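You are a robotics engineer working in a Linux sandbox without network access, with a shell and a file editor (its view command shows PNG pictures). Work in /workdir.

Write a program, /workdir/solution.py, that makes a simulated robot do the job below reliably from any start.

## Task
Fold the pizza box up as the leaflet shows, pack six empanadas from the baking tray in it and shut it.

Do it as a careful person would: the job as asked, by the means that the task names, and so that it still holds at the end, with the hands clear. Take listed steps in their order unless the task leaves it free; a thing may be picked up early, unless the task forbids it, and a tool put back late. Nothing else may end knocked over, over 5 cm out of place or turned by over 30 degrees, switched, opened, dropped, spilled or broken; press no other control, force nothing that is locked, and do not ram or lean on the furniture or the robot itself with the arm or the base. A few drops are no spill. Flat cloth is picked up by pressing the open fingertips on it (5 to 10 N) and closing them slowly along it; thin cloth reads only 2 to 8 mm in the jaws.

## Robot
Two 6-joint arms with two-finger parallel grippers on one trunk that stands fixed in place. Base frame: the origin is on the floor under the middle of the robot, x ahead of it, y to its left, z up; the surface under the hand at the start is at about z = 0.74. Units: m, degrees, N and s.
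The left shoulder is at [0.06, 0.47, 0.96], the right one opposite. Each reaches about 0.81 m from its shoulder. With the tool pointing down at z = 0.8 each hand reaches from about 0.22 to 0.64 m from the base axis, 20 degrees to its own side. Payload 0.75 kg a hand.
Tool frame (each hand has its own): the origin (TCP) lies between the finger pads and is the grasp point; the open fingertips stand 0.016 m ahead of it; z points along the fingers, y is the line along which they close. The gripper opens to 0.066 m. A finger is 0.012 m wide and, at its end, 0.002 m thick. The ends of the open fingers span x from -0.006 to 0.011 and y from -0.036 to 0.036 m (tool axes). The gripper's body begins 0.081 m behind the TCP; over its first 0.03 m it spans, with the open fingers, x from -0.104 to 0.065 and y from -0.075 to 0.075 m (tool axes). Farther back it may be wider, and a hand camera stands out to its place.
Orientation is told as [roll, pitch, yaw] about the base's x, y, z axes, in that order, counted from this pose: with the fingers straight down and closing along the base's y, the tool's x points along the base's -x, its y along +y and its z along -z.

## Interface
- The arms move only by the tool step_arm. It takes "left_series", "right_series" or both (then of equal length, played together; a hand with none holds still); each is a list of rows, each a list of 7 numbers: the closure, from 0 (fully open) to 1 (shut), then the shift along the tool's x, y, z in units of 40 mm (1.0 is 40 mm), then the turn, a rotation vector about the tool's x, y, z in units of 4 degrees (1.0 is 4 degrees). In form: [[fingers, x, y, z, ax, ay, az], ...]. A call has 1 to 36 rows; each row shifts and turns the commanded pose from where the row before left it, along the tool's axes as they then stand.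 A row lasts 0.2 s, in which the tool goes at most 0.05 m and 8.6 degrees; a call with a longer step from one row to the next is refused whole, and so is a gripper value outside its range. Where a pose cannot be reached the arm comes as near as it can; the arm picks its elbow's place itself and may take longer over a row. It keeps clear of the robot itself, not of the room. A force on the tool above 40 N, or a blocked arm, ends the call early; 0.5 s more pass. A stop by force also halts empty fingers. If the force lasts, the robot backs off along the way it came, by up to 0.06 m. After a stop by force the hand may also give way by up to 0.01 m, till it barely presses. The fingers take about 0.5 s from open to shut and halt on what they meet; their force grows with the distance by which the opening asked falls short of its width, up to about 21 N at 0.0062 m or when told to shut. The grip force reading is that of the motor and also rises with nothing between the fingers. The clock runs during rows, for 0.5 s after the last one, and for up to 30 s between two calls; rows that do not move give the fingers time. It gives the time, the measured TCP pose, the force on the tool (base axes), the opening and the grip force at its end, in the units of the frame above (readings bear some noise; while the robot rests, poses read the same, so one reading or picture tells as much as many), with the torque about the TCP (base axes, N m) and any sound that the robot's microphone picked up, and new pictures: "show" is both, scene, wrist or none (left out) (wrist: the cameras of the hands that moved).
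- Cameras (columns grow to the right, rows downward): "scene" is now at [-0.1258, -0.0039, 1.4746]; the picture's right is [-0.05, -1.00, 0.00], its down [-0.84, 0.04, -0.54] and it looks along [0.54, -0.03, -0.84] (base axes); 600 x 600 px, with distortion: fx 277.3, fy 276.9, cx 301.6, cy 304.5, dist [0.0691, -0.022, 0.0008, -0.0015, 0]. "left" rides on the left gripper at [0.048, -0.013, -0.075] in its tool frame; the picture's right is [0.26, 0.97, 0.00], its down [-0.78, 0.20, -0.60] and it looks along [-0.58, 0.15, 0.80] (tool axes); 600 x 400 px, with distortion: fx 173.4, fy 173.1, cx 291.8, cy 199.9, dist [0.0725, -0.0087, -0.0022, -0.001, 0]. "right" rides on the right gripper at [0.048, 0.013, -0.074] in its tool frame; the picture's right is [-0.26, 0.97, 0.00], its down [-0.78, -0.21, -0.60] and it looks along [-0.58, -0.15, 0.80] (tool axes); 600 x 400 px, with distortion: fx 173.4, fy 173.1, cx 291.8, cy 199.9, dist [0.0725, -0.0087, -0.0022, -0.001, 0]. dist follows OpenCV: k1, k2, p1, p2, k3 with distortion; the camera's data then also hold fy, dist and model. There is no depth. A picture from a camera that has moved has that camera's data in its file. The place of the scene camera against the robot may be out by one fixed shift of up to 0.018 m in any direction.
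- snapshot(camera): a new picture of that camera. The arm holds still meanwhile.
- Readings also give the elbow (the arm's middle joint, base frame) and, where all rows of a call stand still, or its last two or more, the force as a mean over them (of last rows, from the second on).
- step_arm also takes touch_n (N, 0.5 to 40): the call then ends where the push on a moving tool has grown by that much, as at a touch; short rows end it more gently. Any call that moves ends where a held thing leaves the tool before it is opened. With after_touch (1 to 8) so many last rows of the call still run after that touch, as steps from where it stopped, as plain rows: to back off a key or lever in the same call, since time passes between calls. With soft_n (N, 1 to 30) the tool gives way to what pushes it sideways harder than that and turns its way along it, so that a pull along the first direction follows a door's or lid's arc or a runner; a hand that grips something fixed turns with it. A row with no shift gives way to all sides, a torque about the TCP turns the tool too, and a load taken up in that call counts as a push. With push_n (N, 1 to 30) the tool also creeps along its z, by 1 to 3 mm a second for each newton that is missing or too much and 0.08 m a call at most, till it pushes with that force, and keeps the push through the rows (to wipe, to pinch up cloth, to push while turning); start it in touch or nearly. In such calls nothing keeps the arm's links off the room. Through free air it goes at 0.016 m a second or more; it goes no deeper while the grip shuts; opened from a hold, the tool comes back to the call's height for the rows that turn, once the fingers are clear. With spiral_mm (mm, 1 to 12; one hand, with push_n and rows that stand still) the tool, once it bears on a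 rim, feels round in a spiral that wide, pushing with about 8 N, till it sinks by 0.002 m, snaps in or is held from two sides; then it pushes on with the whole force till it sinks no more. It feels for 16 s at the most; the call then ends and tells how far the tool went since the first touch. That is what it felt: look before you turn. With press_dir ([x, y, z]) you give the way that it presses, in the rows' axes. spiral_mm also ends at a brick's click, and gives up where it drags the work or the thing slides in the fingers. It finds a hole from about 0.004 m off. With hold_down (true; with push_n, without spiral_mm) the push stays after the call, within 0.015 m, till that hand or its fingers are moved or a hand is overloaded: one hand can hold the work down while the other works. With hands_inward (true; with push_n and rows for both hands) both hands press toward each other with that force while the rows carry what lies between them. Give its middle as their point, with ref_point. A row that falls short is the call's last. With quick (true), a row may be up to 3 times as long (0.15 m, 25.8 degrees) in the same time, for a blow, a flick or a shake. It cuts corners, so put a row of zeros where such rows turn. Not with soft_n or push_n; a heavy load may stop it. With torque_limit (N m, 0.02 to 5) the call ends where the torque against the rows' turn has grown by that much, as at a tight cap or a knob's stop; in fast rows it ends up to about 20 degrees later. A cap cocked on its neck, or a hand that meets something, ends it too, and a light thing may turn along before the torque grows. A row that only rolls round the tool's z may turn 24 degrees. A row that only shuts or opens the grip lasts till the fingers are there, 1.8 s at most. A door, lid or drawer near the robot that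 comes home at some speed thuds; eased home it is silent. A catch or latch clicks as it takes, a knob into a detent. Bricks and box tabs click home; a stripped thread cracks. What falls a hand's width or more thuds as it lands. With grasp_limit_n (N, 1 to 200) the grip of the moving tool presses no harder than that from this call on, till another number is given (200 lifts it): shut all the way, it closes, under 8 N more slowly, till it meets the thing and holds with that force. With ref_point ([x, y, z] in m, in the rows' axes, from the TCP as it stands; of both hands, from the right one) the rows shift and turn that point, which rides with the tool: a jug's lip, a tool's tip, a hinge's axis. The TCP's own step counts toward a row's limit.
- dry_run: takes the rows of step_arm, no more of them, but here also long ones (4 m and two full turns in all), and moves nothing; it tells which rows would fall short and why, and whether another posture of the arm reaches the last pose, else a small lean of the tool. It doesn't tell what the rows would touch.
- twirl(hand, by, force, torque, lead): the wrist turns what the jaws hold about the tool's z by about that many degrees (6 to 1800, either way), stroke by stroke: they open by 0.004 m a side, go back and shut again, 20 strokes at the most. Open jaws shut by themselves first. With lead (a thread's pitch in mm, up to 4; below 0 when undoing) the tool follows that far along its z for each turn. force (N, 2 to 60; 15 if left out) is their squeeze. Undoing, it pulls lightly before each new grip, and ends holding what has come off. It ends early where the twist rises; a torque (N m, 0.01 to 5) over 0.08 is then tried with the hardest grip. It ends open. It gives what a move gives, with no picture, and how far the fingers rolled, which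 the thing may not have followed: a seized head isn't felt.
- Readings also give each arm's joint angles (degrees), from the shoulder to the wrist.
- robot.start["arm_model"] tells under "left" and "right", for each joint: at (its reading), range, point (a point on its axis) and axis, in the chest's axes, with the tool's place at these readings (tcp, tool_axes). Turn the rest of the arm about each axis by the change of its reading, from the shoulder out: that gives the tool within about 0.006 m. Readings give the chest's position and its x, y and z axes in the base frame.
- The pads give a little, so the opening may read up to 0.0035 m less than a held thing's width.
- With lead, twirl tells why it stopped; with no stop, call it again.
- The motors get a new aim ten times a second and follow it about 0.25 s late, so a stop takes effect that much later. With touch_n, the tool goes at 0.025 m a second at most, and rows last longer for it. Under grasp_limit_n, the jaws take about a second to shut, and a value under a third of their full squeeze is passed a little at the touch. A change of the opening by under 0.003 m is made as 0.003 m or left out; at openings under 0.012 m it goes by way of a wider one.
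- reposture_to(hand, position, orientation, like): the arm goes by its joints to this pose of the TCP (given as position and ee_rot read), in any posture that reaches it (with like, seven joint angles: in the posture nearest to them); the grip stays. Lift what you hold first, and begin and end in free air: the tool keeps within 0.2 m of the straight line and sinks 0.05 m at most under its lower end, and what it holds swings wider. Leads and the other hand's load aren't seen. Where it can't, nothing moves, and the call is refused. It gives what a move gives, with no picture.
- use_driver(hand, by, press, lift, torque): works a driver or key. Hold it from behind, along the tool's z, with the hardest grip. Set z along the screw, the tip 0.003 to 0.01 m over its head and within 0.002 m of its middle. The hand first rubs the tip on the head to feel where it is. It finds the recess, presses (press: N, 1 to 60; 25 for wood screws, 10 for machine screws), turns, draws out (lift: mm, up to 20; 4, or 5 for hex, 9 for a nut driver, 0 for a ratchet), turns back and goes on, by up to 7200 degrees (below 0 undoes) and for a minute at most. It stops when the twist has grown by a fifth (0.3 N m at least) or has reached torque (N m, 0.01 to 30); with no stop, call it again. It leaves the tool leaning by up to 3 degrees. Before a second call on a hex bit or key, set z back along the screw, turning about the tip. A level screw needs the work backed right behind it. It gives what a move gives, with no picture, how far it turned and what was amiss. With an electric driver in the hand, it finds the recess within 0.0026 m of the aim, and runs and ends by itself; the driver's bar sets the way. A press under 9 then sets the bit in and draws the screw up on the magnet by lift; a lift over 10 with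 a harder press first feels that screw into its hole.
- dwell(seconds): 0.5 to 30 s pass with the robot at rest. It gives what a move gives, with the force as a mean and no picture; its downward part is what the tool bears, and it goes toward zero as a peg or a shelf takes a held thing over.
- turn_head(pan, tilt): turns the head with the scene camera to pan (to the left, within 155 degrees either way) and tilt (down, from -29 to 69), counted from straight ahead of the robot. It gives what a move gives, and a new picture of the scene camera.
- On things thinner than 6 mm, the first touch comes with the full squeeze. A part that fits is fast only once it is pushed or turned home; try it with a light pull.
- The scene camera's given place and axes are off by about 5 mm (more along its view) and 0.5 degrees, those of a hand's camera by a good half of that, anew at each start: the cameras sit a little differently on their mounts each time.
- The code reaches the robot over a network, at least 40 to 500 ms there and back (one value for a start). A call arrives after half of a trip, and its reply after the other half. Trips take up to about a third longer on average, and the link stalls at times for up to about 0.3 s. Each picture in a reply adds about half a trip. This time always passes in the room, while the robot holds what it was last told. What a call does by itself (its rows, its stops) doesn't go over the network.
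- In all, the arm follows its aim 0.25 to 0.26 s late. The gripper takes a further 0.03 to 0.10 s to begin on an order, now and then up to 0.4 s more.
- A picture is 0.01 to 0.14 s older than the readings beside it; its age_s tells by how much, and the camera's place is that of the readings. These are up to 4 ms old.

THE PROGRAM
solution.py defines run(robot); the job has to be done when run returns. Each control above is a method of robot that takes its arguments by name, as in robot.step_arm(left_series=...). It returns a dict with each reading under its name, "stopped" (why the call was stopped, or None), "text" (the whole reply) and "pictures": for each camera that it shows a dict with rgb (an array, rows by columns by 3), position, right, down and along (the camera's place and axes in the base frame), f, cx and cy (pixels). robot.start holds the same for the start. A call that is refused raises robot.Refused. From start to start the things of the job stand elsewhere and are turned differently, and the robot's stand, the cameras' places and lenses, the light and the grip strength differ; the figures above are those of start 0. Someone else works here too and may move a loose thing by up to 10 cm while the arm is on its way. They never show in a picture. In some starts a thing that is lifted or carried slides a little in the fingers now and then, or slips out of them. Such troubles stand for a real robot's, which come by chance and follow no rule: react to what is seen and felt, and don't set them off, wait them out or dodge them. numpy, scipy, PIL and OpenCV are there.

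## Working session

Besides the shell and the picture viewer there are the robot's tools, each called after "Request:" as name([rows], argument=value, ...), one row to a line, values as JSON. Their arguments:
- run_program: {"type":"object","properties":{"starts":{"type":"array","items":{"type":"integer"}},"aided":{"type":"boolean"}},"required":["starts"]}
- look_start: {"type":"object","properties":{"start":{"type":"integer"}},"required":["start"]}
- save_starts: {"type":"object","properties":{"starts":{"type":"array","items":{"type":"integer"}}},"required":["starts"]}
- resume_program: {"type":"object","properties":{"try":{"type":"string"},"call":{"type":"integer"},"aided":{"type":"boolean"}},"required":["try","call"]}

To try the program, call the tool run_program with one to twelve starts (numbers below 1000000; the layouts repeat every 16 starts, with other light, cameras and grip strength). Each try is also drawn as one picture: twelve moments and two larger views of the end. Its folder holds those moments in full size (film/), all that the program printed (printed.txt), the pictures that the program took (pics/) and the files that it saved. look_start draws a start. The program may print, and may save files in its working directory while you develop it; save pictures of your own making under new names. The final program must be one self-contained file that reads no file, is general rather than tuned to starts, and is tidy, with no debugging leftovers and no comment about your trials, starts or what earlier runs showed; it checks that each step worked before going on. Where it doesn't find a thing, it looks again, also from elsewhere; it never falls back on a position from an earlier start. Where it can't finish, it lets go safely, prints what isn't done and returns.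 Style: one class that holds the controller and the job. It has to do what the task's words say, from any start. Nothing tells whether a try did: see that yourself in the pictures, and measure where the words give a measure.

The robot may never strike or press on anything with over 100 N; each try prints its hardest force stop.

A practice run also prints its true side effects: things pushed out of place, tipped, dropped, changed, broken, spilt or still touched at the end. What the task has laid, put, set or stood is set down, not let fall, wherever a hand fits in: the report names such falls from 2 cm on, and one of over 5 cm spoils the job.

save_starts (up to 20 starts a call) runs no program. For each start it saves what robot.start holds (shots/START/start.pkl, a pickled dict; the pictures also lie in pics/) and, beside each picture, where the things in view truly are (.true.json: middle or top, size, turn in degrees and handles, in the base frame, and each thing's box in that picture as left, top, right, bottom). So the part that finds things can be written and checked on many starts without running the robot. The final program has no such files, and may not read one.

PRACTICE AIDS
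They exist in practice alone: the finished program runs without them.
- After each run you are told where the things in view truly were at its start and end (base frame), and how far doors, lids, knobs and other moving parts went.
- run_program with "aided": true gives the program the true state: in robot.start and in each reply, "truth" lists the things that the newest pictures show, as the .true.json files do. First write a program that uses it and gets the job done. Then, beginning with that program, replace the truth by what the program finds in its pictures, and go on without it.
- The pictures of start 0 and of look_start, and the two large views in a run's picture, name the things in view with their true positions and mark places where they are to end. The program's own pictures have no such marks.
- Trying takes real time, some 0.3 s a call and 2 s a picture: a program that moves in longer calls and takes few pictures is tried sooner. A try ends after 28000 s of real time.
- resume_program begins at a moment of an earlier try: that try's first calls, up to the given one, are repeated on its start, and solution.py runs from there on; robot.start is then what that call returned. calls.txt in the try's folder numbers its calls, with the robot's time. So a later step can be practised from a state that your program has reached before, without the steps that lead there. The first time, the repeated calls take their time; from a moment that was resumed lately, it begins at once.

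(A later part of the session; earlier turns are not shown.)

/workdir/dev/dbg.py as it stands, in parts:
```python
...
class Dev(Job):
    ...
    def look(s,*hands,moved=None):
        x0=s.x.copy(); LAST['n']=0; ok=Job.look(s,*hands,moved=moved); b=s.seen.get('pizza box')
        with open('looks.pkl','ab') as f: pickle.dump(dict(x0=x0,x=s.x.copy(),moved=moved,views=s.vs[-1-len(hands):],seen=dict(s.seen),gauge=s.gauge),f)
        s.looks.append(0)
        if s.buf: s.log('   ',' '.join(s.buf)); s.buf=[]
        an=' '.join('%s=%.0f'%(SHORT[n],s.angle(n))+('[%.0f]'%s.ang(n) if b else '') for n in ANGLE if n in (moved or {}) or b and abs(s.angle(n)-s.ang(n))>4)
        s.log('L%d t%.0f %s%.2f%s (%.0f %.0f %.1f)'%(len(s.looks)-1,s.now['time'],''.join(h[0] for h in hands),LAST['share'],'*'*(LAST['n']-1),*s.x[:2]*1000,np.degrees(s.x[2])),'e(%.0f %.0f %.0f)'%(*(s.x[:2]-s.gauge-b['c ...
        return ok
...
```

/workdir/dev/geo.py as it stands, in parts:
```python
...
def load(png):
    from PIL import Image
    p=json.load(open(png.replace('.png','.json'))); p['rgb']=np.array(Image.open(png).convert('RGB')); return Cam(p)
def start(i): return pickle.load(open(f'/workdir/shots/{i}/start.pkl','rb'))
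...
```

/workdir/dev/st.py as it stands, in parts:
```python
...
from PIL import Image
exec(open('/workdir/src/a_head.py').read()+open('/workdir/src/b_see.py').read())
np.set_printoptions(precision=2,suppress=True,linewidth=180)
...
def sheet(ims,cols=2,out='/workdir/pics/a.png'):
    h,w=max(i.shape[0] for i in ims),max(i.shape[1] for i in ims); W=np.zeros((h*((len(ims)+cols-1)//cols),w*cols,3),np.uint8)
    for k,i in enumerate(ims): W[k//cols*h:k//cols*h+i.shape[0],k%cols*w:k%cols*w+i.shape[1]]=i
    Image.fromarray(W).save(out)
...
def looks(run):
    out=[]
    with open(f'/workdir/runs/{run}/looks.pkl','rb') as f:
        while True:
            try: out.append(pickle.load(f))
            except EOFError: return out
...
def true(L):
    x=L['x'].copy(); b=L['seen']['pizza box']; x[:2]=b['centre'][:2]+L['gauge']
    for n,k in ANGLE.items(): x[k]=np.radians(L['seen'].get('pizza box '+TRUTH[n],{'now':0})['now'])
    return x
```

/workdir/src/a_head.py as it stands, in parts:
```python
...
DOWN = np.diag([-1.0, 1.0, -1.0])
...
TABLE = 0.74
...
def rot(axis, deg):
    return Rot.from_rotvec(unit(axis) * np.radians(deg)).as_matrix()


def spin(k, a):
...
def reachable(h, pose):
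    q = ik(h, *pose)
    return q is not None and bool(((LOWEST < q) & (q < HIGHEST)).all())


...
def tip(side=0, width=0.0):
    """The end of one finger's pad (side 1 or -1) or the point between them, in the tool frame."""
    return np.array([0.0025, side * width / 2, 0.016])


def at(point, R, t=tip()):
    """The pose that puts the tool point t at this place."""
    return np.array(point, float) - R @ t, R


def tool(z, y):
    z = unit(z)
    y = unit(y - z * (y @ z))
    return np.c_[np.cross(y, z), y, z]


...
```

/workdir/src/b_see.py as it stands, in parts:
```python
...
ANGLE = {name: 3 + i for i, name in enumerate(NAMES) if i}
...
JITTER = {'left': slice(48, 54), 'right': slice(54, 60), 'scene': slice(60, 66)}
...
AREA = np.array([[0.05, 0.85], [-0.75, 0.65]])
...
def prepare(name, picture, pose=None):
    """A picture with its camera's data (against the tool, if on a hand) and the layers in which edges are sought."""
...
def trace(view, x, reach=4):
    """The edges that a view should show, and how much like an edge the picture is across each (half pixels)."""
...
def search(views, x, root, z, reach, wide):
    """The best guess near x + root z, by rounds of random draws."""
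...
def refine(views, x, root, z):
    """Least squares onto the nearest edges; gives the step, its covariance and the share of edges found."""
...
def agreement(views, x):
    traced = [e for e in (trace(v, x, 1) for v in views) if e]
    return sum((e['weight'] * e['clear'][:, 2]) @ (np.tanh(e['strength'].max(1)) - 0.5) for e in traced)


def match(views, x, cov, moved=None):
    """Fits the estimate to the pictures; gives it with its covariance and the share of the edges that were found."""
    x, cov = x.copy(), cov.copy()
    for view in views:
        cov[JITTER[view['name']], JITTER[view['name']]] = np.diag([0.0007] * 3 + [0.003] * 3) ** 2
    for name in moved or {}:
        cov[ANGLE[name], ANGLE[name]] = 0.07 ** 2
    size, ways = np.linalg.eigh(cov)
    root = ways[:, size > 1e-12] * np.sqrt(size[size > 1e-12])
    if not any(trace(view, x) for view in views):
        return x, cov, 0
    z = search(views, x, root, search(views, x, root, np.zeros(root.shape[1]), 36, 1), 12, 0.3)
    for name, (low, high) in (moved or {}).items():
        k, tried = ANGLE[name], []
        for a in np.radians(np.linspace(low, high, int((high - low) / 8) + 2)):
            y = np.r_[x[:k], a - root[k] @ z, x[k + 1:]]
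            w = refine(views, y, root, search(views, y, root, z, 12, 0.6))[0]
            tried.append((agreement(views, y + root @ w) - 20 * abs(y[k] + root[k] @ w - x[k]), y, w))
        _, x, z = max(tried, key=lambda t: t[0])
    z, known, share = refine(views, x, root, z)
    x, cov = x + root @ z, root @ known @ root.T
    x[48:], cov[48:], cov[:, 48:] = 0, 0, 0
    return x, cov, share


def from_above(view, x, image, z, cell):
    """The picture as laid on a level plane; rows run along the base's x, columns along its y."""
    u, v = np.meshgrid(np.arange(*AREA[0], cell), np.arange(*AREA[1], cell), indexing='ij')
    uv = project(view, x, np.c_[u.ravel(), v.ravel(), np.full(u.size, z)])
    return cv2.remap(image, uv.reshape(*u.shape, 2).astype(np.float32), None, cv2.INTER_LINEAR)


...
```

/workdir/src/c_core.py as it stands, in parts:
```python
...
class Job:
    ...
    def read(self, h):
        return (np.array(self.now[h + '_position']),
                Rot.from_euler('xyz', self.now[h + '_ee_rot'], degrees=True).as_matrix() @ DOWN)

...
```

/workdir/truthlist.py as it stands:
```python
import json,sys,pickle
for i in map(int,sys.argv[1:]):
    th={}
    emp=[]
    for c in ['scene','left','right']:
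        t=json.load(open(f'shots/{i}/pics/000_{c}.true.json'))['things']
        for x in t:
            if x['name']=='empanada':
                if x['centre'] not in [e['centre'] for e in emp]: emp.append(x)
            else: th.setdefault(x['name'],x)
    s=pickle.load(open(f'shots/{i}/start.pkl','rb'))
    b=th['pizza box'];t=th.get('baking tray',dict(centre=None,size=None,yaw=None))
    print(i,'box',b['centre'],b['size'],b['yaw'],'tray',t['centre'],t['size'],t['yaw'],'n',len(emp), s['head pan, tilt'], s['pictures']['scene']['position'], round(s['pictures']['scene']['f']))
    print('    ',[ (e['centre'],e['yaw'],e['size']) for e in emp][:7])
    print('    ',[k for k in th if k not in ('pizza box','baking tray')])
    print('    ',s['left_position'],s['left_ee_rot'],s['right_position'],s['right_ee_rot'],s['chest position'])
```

```bash
cd /workdir/dev; cat t1.py | head -12; cat > t8.py <<'E'
from st import *
ims=[]
for st in (3,5,12,18):
    D=pickle.load(open(f'/workdir/runs/071_start{st}/cal.pkl','rb'))
    if st==3: print(D.keys(),type(D['tray'][0]),[k for k in D['tray'][0]] if isinstance(D['tray'][0],dict) else [type(a) for a in D['tray'][0]])
E
python3 t8.py; python3 ../truthlist.py 5 | head -20
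```

```text
from st import *
def prior():
    sg=np.zeros(66); sg[:4]=0.012,0.012,0.015,0.001
    for h in SIDE: sg[OFFSET[h]]=np.radians([1.4,0.8,0.8,2.5,2.5,2.5]); sg[MOUNT[h]]=[0.002]*3+[0.004]*3
    return np.diag(sg**2)
def step(v,x,C,jit,wide=True):
    j=np.zeros(66); j[JITTER[v['name']]]=[jit]*3+[jit*5]*3
    root=rootof(C+np.diag(j**2)); z=np.zeros(root.shape[1])
    if wide: z=search([v],x,root,z,40,1.0); z=search([v],x,root,z,12,0.3)
    z,cov,n,m=refine([v],x,root,z)
    y=x+root@z; C=root@cov@root.T; C[48:]=0; C[:,48:]=0
    return y,C,n,m
dict_keys(['start', 'data', 'touch', 'tray', 'scene', 'truth']) <class 'dict'> ['h', 'pose', 'pic', 'truth']Traceback (most recent call last):
  File "/workdir/dev/../truthlist.py", line 6, in <module>
    t=json.load(open(f'shots/{i}/pics/000_{c}.true.json'))['things']
                ~~~~^^^^^^^^^^^^^^^^^^^^^^^^^^^^^^^^^^^^^
FileNotFoundError: [Errno 2] No such file or directory: 'shots/5/pics/000_scene.true.json'
```

```bash
cd /workdir/dev; cat > t8.py <<'E'
from st import *
ims=[]
for st in (3,5,12,18):
    D=pickle.load(open(f'/workdir/runs/071_start{st}/cal.pkl','rb'))
    for T in D['tray'][:3]:
        rgb=T['pic']['rgb']; rgb=cv2.imdecode(rgb,-1) if rgb.ndim<3 else rgb
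        ims.append(cv2.resize(rgb[::-1,::-1],(450,300),interpolation=cv2.INTER_AREA))
    if st==3: print([t for t in T['truth'] if 'empan' in t['name']][:2], T['pose'][0])
sheet(ims,3)
E
python3 t8.py
```

```text
[{'name': 'empanada', 'centre': [0.501, 0.237, 0.757], 'size': [0.069, 0.038, 0.026], 'yaw': -179.0, 'tilt': 0, 'foot_top_z': [0.744, 0.77]}, {'name': 'empanada', 'centre': [0.416, 0.245, 0.757], 'size': [0.069, 0.038, 0.027], 'yaw': -1.0, 'tilt': 0, 'foot_top_z': [0.744, 0.771]}] [0.42 0.28 0.87]
```

View /workdir/pics/a.png

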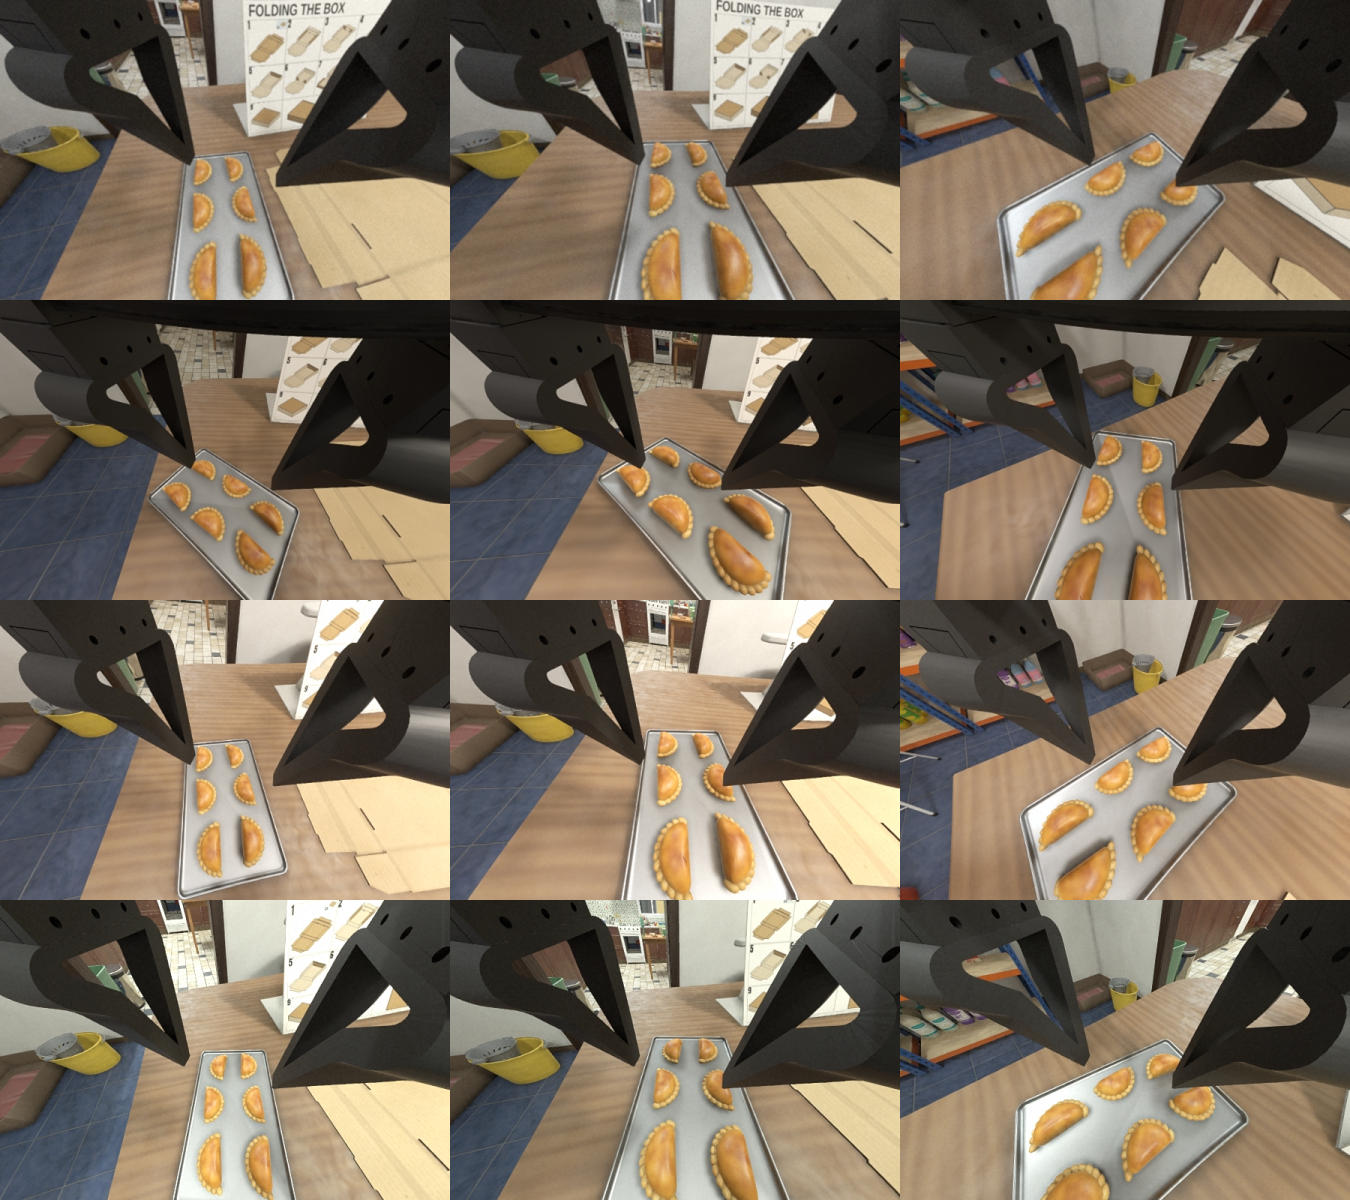

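```bash
cd /workdir/dev; cat > t8.py <<'E'
from st import *
import json
ims=[]
x=np.r_[0.42,-0.1,np.zeros(64)]
for st in range(0,16):
    S=pickle.load(open(f'/workdir/shots/{st}/start.pkl','rb')); v=prepare('scene',S['pictures']['scene'])
    w=from_above(v,x,v['warm'],0.755,0.002); rgb=from_above(v,x,v['rgb'],0.755,0.002)
    T=json.load(open(f'/workdir/shots/{st}/pics/000_scene.true.json'))['things']
    E=[t for t in T if t['name']=='empanada']
    g=lambda p,r:w[int((p[0]-0.05)/0.002)-r:int((p[0]-0.05)/0.002)+r,int((p[1]+0.75)/0.002)-r:int((p[1]+0.75)/0.002)+r]
    print(st,[round(float(g(e['centre'],12).max()),2) for e in E],'card',np.percentile(g([0.45,-0.2],30),[50,99]),'wood',np.percentile(g([0.3,0.1],20),[50,99]))
    if st in(0,1,5,7,9,14): ims.append(cv2.applyColorMap(np.clip(w*150,0,255).astype(np.uint8),cv2.COLORMAP_TURBO)[::-1,::-1,::-1])
sheet(ims,2)
E
python3 t8.py
```

```text
0 [0.85, 0.93, 0.89, 0.97, 0.82, 0.93] card [0.33 0.36] wood [0.41 0.44]
1 [0.84, 0.9, 0.85, 0.84, 0.89, 0.89] card [0.36 0.39] wood [-0.28  0.36]
2 [1.16, 1.1, 1.16, 1.07, 1.13, 1.13] card [0.52 0.54] wood [0.56 0.62]
3 [0.99, 0.98, 1.08, 0.99, 0.96, 0.92] card [0.41 0.45] wood [0.42 0.45]
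4 [0.97, 0.97, 0.94, 0.94, 0.87, 0.99] card [0.33 0.36] wood [0.39 0.43]
5 [0.96, 1.0, 0.96, 1.03, 1.0, 1.02] card [0.39 0.41] wood [0.41 0.45]
6 [1.05, 1.04, 1.05, 1.08, 1.11, 1.14] card [0.47 0.5 ] wood [0.49 0.54]
7 [0.95, 0.88, 0.87, 0.91, 1.0, 0.9] card [0.36 0.4 ] wood [0.4  0.43]
8 [0.98, 1.11, 1.08, 1.05, 1.17, 1.0] card [0.45 0.49] wood [0.51 0.55]
9 [0.87, 0.93, 0.95, 0.92, 0.94, 0.84] card [0.39 0.41] wood [0.38 0.42]
10 [1.09, 1.04, 1.0, 0.94, 0.92, 0.94] card [0.36 0.41] wood [0.44 0.47]
11 [0.88, 0.87, 0.97, 0.9, 0.88, 0.89] card [0.37 0.41] wood [0.37 0.41]
12 [0.96, 1.15, 0.99, 0.99, 1.06, 0.96] card [0.41 0.43] wood [0.46 0.51]
13 [1.0, 1.07, 1.0, 1.1, 1.11, 0.98] card [0.45 0.47] wood [0.45 0.51]
14 [0.97, 0.96, 0.94, 0.97, 1.02, 1.02] card [0.38 0.41] wood [0.4  0.44]
15 [1.15, 1.08, 1.13, 1.04, 1.17, 1.14] card [0.51 0.53] wood [0.56 0.61]
```

View /workdir/pics/a.png

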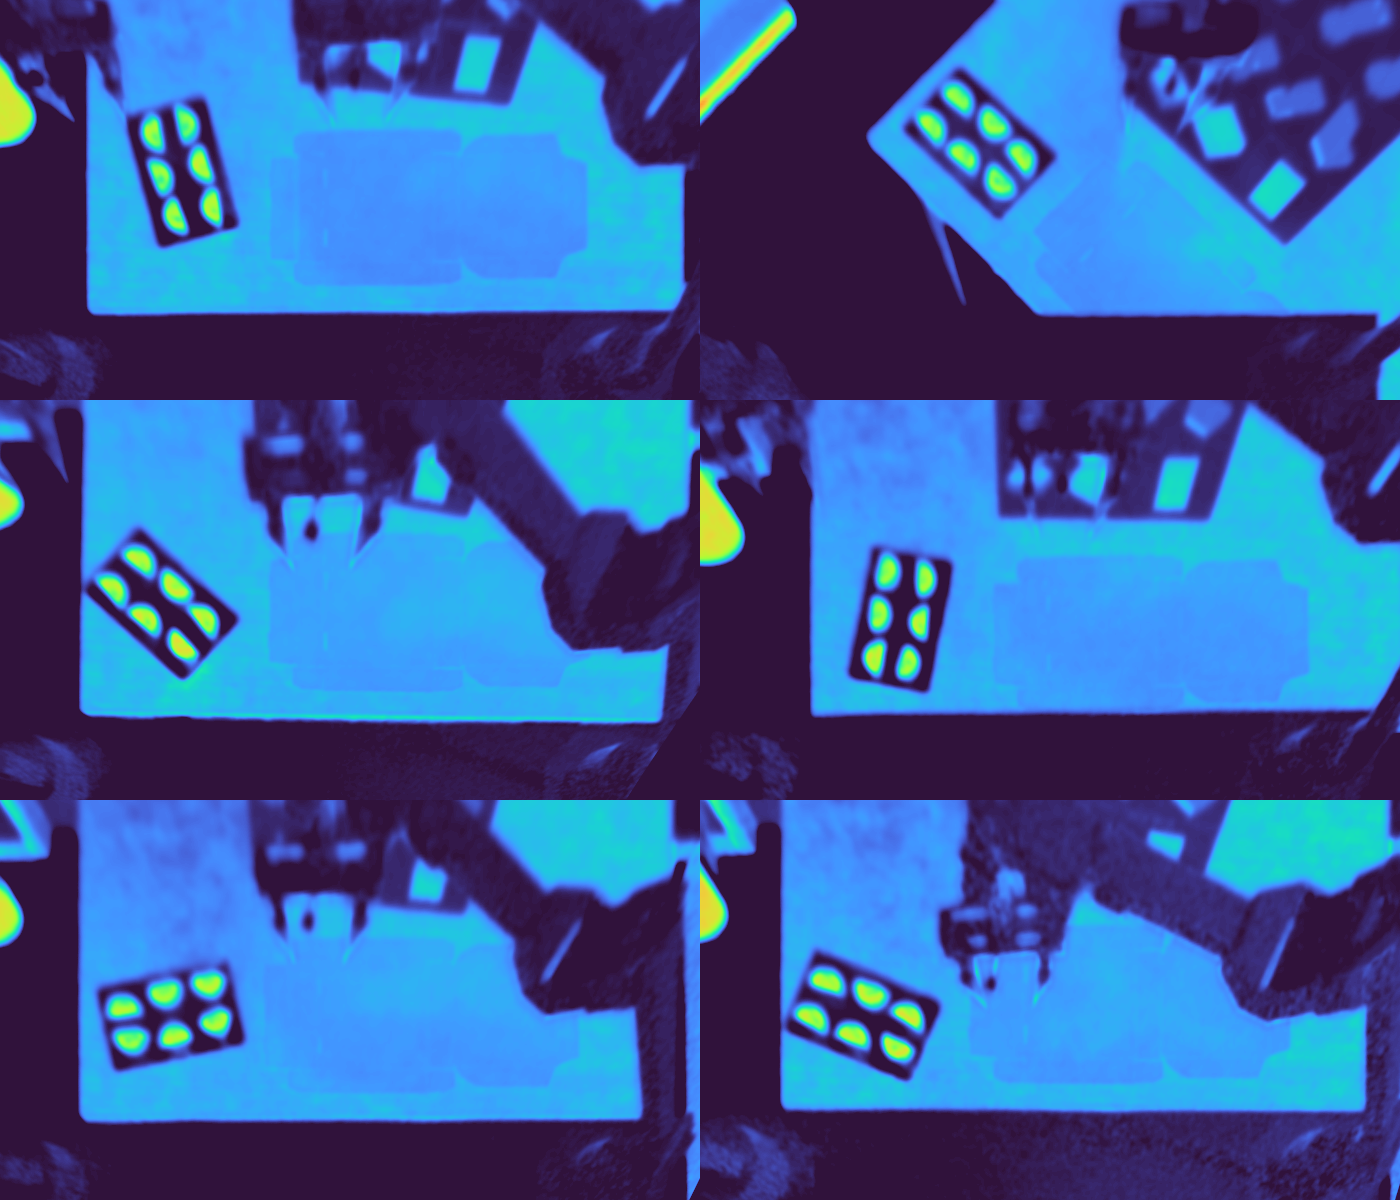

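```bash
cd /workdir; python3 - <<'E'
p='src/b_see.py'; s=open(p).read()
old=s[s.index("def match(views"):s.index("    z, known, share = refine(views, x, root, z)\n    x, cov = x")]
new='''def match(views, x, cov, guesses=()):
    """Fits the estimate to the pictures, trying each guess at some creases' angles (degrees by name).

    Gives it with its covariance and the share of the edges that were found."""
    x, cov = x.copy(), cov.copy()
    for view in views:
        cov[JITTER[view['name']], JITTER[view['name']]] = np.diag([0.0007] * 3 + [0.003] * 3) ** 2
    for name in {name for guess in guesses for name in guess}:
        cov[ANGLE[name], ANGLE[name]] = 0.07 ** 2
    size, ways = np.linalg.eigh(cov)
    root = ways[:, size > 1e-12] * np.sqrt(size[size > 1e-12])
    if not any(trace(view, x) for view in views):
        return x, cov, 0
    z, tried = search(views, x, root, search(views, x, root, np.zeros(root.shape[1]), 36, 1), 12, 0.3), []
    for guess in guesses:
        k, y = [ANGLE[name] for name in guess], x.copy()
        y[k] = np.radians(list(guess.values())) - root[k] @ z
        w = refine(views, y, root, search(views, y, root, z, 12, 0.6))[0]
        tried.append((agreement(views, y + root @ w) - 15 * abs(y[k] + root[k] @ w - x[k]).mean(), y, w))
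    if tried:
        _, x, z = max(tried, key=lambda t: t[0])
'''
s=s.replace(old,new)
s+='''

def pastries(view, x, cell=0.002):
    """The empanadas in a picture: each one's middle and the direction of its length."""
    warm, red = from_above(view, x, np.dstack([view['warm'], view['rgb'][..., 0]]).astype(np.float32), TABLE + 0.015, cell).transpose(2, 0, 1)
    wood = (warm > 0.2) & (red > 70)
    if not wood.any():
        return []
    mask = ((warm > np.median(warm[wood]) + 0.22) & (red > 0.72 * np.median(red[wood]))).astype(np.uint8)
    outlines = cv2.findContours(cv2.morphologyEx(mask, cv2.MORPH_OPEN, np.ones((4, 4))), cv2.RETR_EXTERNAL, cv2.CHAIN_APPROX_NONE)[0]
    found = []
    for outline in outlines:
        points = outline[:, 0, ::-1] * cell + AREA[:, 0]
        m = cv2.moments(cv2.convexHull(outline))
        way = spin(2, 0.5 * np.arctan2(2 * m['mu11'], m['mu02'] - m['mu20']))[:2, :2]
        low, high = (points @ way).min(0), (points @ way).max(0)
        if (abs(high - low - [0.06, 0.034]) < [0.022, 0.017]).all() and m['m00'] * cell ** 2 > 0.0006:
            found.append((np.r_[way @ (low + high) / 2, TABLE], np.r_[way[:, 0], 0]))
    return found
'''
open(p,'w').write(s)
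E
cd dev; cat > t8.py <<'E'
from st import *
import json
x=np.r_[0.42,-0.1,np.zeros(64)]
def rep(F,E):
    o=[]
    for p,u in F:
        e=min(E,key=lambda e:np.linalg.norm(e['centre'][:2]-p[:2])); v=rot(Z,e['yaw'])
        d=(p-e['centre'])@v*1000
        o.append('(%.0f %.0f %.0f)'%(d[0],d[1],(np.degrees(np.arctan2(u[1],u[0]))-e['yaw']+90)%180-90))
    return ' '.join(o)
for st in range(0,16):
    S=pickle.load(open(f'/workdir/shots/{st}/start.pkl','rb')); v=prepare('scene',S['pictures']['scene'])
    T=json.load(open(f'/workdir/shots/{st}/pics/000_scene.true.json'))['things']
    print(st,rep(pastries(v,x),[t for t in T if t['name']=='empanada']))
x=looks('073_start5')[0]['x']
for st,run in ((5,'073_start5'),(12,'073_start12'),(7,'073_start7')):
    D=pickle.load(open(f'/workdir/runs/071_start{st}/cal.pkl','rb')) if st!=7 else None
    if not D: continue
    x=looks(run)[0]['x']; print(looks(run)[0]['gauge'])
    for T in D['tray']:
        pic=dict(T['pic']); pic['rgb']=cv2.imdecode(pic['rgb'],-1) if pic['rgb'].ndim<3 else pic['rgb']
        F=pastries(prepare('left',pic,T['pose']),x); F=[(p-np.r_[looks(run)[0]['gauge'],0],u) for p,u in F]
        print(st,T['pose'][0],rep(F,[t for t in T['truth'] if t['name']=='empanada']))
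E
python3 t8.py
```

```text
0 (-12 3 3) (9 -5 2) (8 -7 3) (-10 5 4) (8 -6 -1) (8 -7 0)
1 (-10 7 -7) (10 -15 -6) (-11 4 -3) (-9 6 -3) (-10 8 -5) (9 -13 -4)
2 (4 14 7) (-5 -18 5) (-7 -18 5) (5 12 9) (6 12 5) (3 11 2)
3 (-16 -13 3) (-18 -7 3) (-17 -10 3) (17 4 -0) (14 7 5) (-13 -11 4)
4 (-105 279 63) (-12 12 -4) (12 -23 -2) (-13 16 -6) (12 -19 -6) (-12 13 -1) (-16 10 -8)
5 (-275 -39 -45) (-10 5 -0) (8 -7 -8) (-12 1 -1) (-11 1 -0) (-7 2 -2) (15 -5 5)
6 (-78 363 28) (10 -4 4) (-10 -0 6) (-11 -0 5) (9 -5 2) (9 -4 1) (9 2 -1)
7 (-6 -3 4) (-8 -1 6) (-7 -2 7) (6 -1 6) (6 -2 6) (-7 -2 4)
8 (14 12 5) (-14 -14 -2) (-14 -15 2) (12 9 4) (11 10 4) (10 10 -2)
9 (10 -2 -7) (12 -3 -5) (-12 -6 -7) (9 -2 1) (-10 -5 -5) (13 -0 -6)
10 (-15 -5 3) (-15 -1 -2) (-16 -3 -2) (15 -1 -3) (-12 -3 2) (12 0 1)
11 (240 80 -42) (-20 4 0) (20 -10 -0) (20 -5 4) (20 -7 -2) (-20 6 0) (18 -11 -3)
12 (-4 -1 -0) (-3 -4 3) (6 -1 -0) (-5 -3 2) (-4 -4 7) (3 -0 3)
13 (-19 -20 1) (-14 -27 1) (16 19 0) (-17 -22 1) (-16 -22 5) (13 20 -0)
14 (-13 19 -3) (11 -23 -9) (-12 18 4) (-17 14 -0) (-11 14 -2) (13 -22 8)
15 (-11 -13 2) (9 12 2) (9 9 3) (-11 -14 3) (7 11 0) (10 10 0)
[ 0.01 -0.  ]
5 [0.41 0.33 0.95] (-3 -3 -2) (2 -1 2) (-2 -3 -1) (-4 -3 3) (-3 -2 2) (2 1 1)
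5 [0.39 0.35 0.87] (-3 -3 -3) (3 -3 -5) (-3 -3 -2) (-4 -3 1) (-2 1 -2) (2 -3 3)
5 [0.44 0.32 0.87] (-5 -2 0) (3 -1 -2) (-2 -4 1) (-14 -7 37) (-4 -3 5) (11 -2 -30)
[-0.    0.01]
12 [0.42 0.28 0.95] (6 -8 -0) (8 -7 -1) (-6 4 -0) (6 -7 3) (6 -5 5) (-8 3 2)
12 [0.4  0.31 0.87] (6 -8 -1) (10 -6 -1) (6 -6 -1) (-8 4 -1) (7 -4 4) (-8 2 1)
12 [0.45 0.28 0.87] (7 -8 2) (17 -3 -29) (-4 3 -1) (6 -7 3) (8 -5 -3) (-8 1 0)
```

```bash
cd /workdir/dev; cat > t9.py <<'E'
from st import *
n=Y; RR=lambda a: rot(np.cross(n,Z),a)@tool(-Z,n)
for bx in (0.36,0.37,0.38,0.39):
    o=[]
    for by in (-0.1,-0.11,-0.12,-0.13,-0.14):
        H=np.array([bx-0.02,by+0.111,0.74+0.0505]); ok=True
        for dy,z,al in ((0.048,-0.008,-12),(0.046,-0.018,-5),(0.042,-0.026,0),(0.029,-0.046,0),(0.005,0.04,0)):
            w=(dy+0.0015)/np.cos(np.radians(al)); ok&=reachable('left',at(H-n*dy+Z*z,RR(al),tip(-1,w)))
        seat=reachable('left',at([bx,by+0.106,0.74+0.053+0.06],tool(-Z,X)))
        o.append('%d%d'%(ok,seat))
    print(bx,o)
for z in (0.76,0.8,0.84,0.88,0.92):
    print(z,max(r for r in np.arange(0.4,0.7,0.002) if reachable('left',(np.array([0.06+r*0.6,0.47-r*0.8,z]),DOWN))))
E
python3 t9.py; grep -n "press\|touch\|done" ../runs/054_start0/printed.txt | cut -c1-200;  cut -c1-200 ../runs/052_start0/printed.txt | head -20; cut -c1-220 ../runs/070_start0/printed.txt | head -30
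```

```text
0.36 ['11', '11', '11', '11', '11']
0.37 ['11', '11', '11', '11', '01']
0.38 ['11', '11', '11', '11', '00']
0.39 ['11', '11', '11', '00', '00']
0.76 0.5900000000000002
0.8 0.5960000000000002
0.84 0.5980000000000002
0.88 0.5920000000000002
0.92 0.5840000000000002
2:touch l tip(380.2 -11.8 793.5) err (-1 1 1) F (-4 5 9) w49.4/50 g0 walltop=82.1 frontwall=90.5 innerwall=97.0 Rfrontear=90.0 Rbackear=-12.8 Lbackear=-11.0 Rside=89.8 Lside=89.0 (383 -119) -179.0 
3:press l tip(380.3 -11.7 793.5) err (0 0 1) F (7 -10 12) w49.4/50 g0  (383 -119) -179.0 
4:press l tip(380.4 -11.4 793.3) err (0 0 1) F (-3 4 16) w49.4/50 g0 walltop=84.4 innerwall=94.7 (383 -119) -179.0 
5:press l tip(380.5 -11.2 792.9) err (0 1 0) F (-7 8 22) w49.4/50 g0 walltop=88.9 innerwall=90.2 (383 -119) -179.0 
6:done l tip(381.6 -12.9 865.0) err (1 -1 1) F (1 -0 -4) w49.8/50 g0 frontwall=89.4 (382 -117) -179.0 
in42,-26 F7 l tip(358.6 -48.3 765.6) err (-2 -0 1) F (-8 16 9) w42.9/42 g2 innerwall=28.8 Rside=90.0 walltop=98.2 Lside=90.0 frontwall=90.5 Rfrontear=90.0 Rbackear=-12.9 Lfrontear=90.0 (382 -117) -179
  >> ['stopped in row 4 (left hand): the held thing left the tool; the commanded pose is now the measured one']
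in36,-32 F9 l tip(358.5 -41.4 756.3) err (-2 0 -2) F (4 -7 0) w36.1/36 g2 innerwall=44.4 (382 -117) -179.0 
in31,-38 F12 l tip(358.7 -37.4 751.5) err (-2 -0 -1) F (6 -11 3) w32.2/32 g3 innerwall=52.9 (382 -117) -179.0 
in29,-46 F14 l tip(358.6 -34.3 743.7) err (-2 1 -1) F (3 -5 11) w29.8/30 g2 innerwall=56.6 (382 -116) -179.0 
eased l tip(358.7 -34.7 743.7) err (-2 0 -1) F (-1 -1 -2) w29.9/30 g2 walltop=97.2 (382 -116) -179.0 
sh24 l tip(360.0 -32.4 744.2) err (-1 1 -0) F (-2 2 -1) w26.4/24 g8 innerwall=61.8 frontwall=89.2 (383 -118) -179.0 
sh18 l tip(361.0 -28.7 746.7) err (1 0 2) F (7 -12 -9) w22.2/18 g12 innerwall=76.9 walltop=86.7 (384 -118) -179.0 1
sh12 l tip(361.8 -23.1 748.4) err (1 0 4) F (9 -12 -8) w16.6/12 g17 innerwall=96.4 walltop=74.4 backwall=1.1 (385 -118) -179.0 1
sh6 l tip(362.1 -19.3 749.0) err (2 -1 5) F (11 -18 -8) w12.3/6 g13 innerwall=107.0 walltop=69.9 (385 -118) -179.0 1
sh2 l tip(361.8 -15.4 749.1) err (2 -1 5) F (11 -16 -8) w8.5/2 g21 innerwall=109.0 walltop=71.1 (385 -118) -179.0 1
sh2 l tip(361.8 -15.3 749.4) err (2 -1 5) F (10 -16 -7) w8.5/2 g21  (385 -118) -179.0 1
sh2 l tip(361.7 -15.0 749.6) err (1 -1 5) F (10 -14 -8) w8.5/2 g21  (385 -118) -179.0 1
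done l tip(362.7 -27.5 878.9) err (2 2 15) F (1 -1 -4) w39.5/40 g0 innerwall=61.5 Rside=88.1 walltop=54.6 backwall=-0.0 Lside=86.7 frontwall=52.1 Rfrontear=85.9 (385 -107) -179.0 
start r tip(372.9 -517.6 957.8) err (1 -0 -0) F (-7 2 -3) w40.4/40 g0 walltop=89.5 frontwall=89.4 innerwall=89.7 lidflap=64.7 Rside=89.7 Lside=90.2 lid=-2.0 (357 -30) -179.0 
stop l tip(354.3 86.9 769.4) err (-1 1 -1) F (-5 3 4) w0.0/0 g10 Rbackear=93.4 (357 -30) -179.0 
lid125 r tip(359.1 -63.3 913.4) err (2 -1 2) F (1 0 5) w0.0/0 g17 lid=33.6 Llidwing=92.6 Rlidwing=86.5 (357 -28) -179.0 
lid150 r tip(358.2 -57.5 845.9) err (1 -1 1) F (-6 -7 5) w0.0/0 g16 lid=58.0 Rlidwing=87.6 backwall=90.5 (357 -28) -179.0 
above l tip(356.7 19.3 905.9) err (0 0 -0) F (-8 9 0) w66.0/66 g0 Lbackear=90.1 (358 -28) -179.0 
on l tip(358.0 24.0 874.9) err (2 -1 -0) F (1 -2 4) w66.0/66 g0 lid=63.1 (358 -28) -179.0 
back r tip(356.6 -152.2 759.4) err (-3 -2 -1) F (-6 -6 4) w49.5/50 g0  (358 -28) -179.0 
tuck68,75 l tip(358.0 24.0 863.0) err (2 -0 -2) F (7 -4 2) w59.5/46 g5 lidflap=68.5 lid=72.3 backwall=84.9 (358 -28) -179.0 
tuck72,92 l tip(358.5 26.3 857.8) err (2 -3 3) F (6 -6 1) w53.2/39 g7 lidflap=86.8 lid=73.4 (358 -28) -179.0 
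tuck76,97 l tip(358.9 31.0 845.0) err (3 -1 1) F (0 1 6) w53.4/36 g4 lid=77.6 (358 -28) -179.0 
tuck80,95 l tip(357.9 40.7 822.8) err (2 -0 -4) F (-0 -1 5) w38.2/36 g1 lidflap=96.5 lid=83.9 backwall=87.4 (358 -28) -179.0 
tuck82,92 l tip(358.0 42.8 816.2) err (2 -0 -4) F (-6 9 4) w35.5/35 g0 lidflap=93.5 lid=85.4 (358 -28) -179.0 
tuck84,88 l tip(357.2 43.8 810.0) err (1 -1 -3) F (-7 8 3) w31.9/33 g1 lid=87.3 (358 -28) -179.0 
wide l tip(355.7 42.3 803.9) err (-0 -2 -3) F (-6 6 3) w41.5/41 g0 lidflap=90.1 lid=88.6 (358 -28) -179.0 
wide l tip(357.1 47.0 798.0) err (1 2 -6) F (-7 8 2) w62.9/63 g0 lid=89.6 backwall=88.7 (358 -28) -179.0 
press l tip(355.4 46.2 786.5) err (-0 1 -7) F (5 -7 4) w66.0/66 g0 lidflap=85.6 lid=94.2 backwall=87.6 (358 -28) -179.0 
right off l tip(355.3 46.3 786.5) err (-0 1 -7) F (4 -6 2) w66.0/66 g0  (358 -28) -179.0 
up l tip(358.3 77.2 805.6) err (3 -0 -2) F (0 0 -6) w65.9/66 g0 lidflap=87.6 lid=92.5 backwall=89.3 (358 -28) -179.0 
end r tip(360.3 -181.6 840.5) err (1 -2 3) F (1 1 -5) w49.5/50 g0  (358 -26) -179.0 
```

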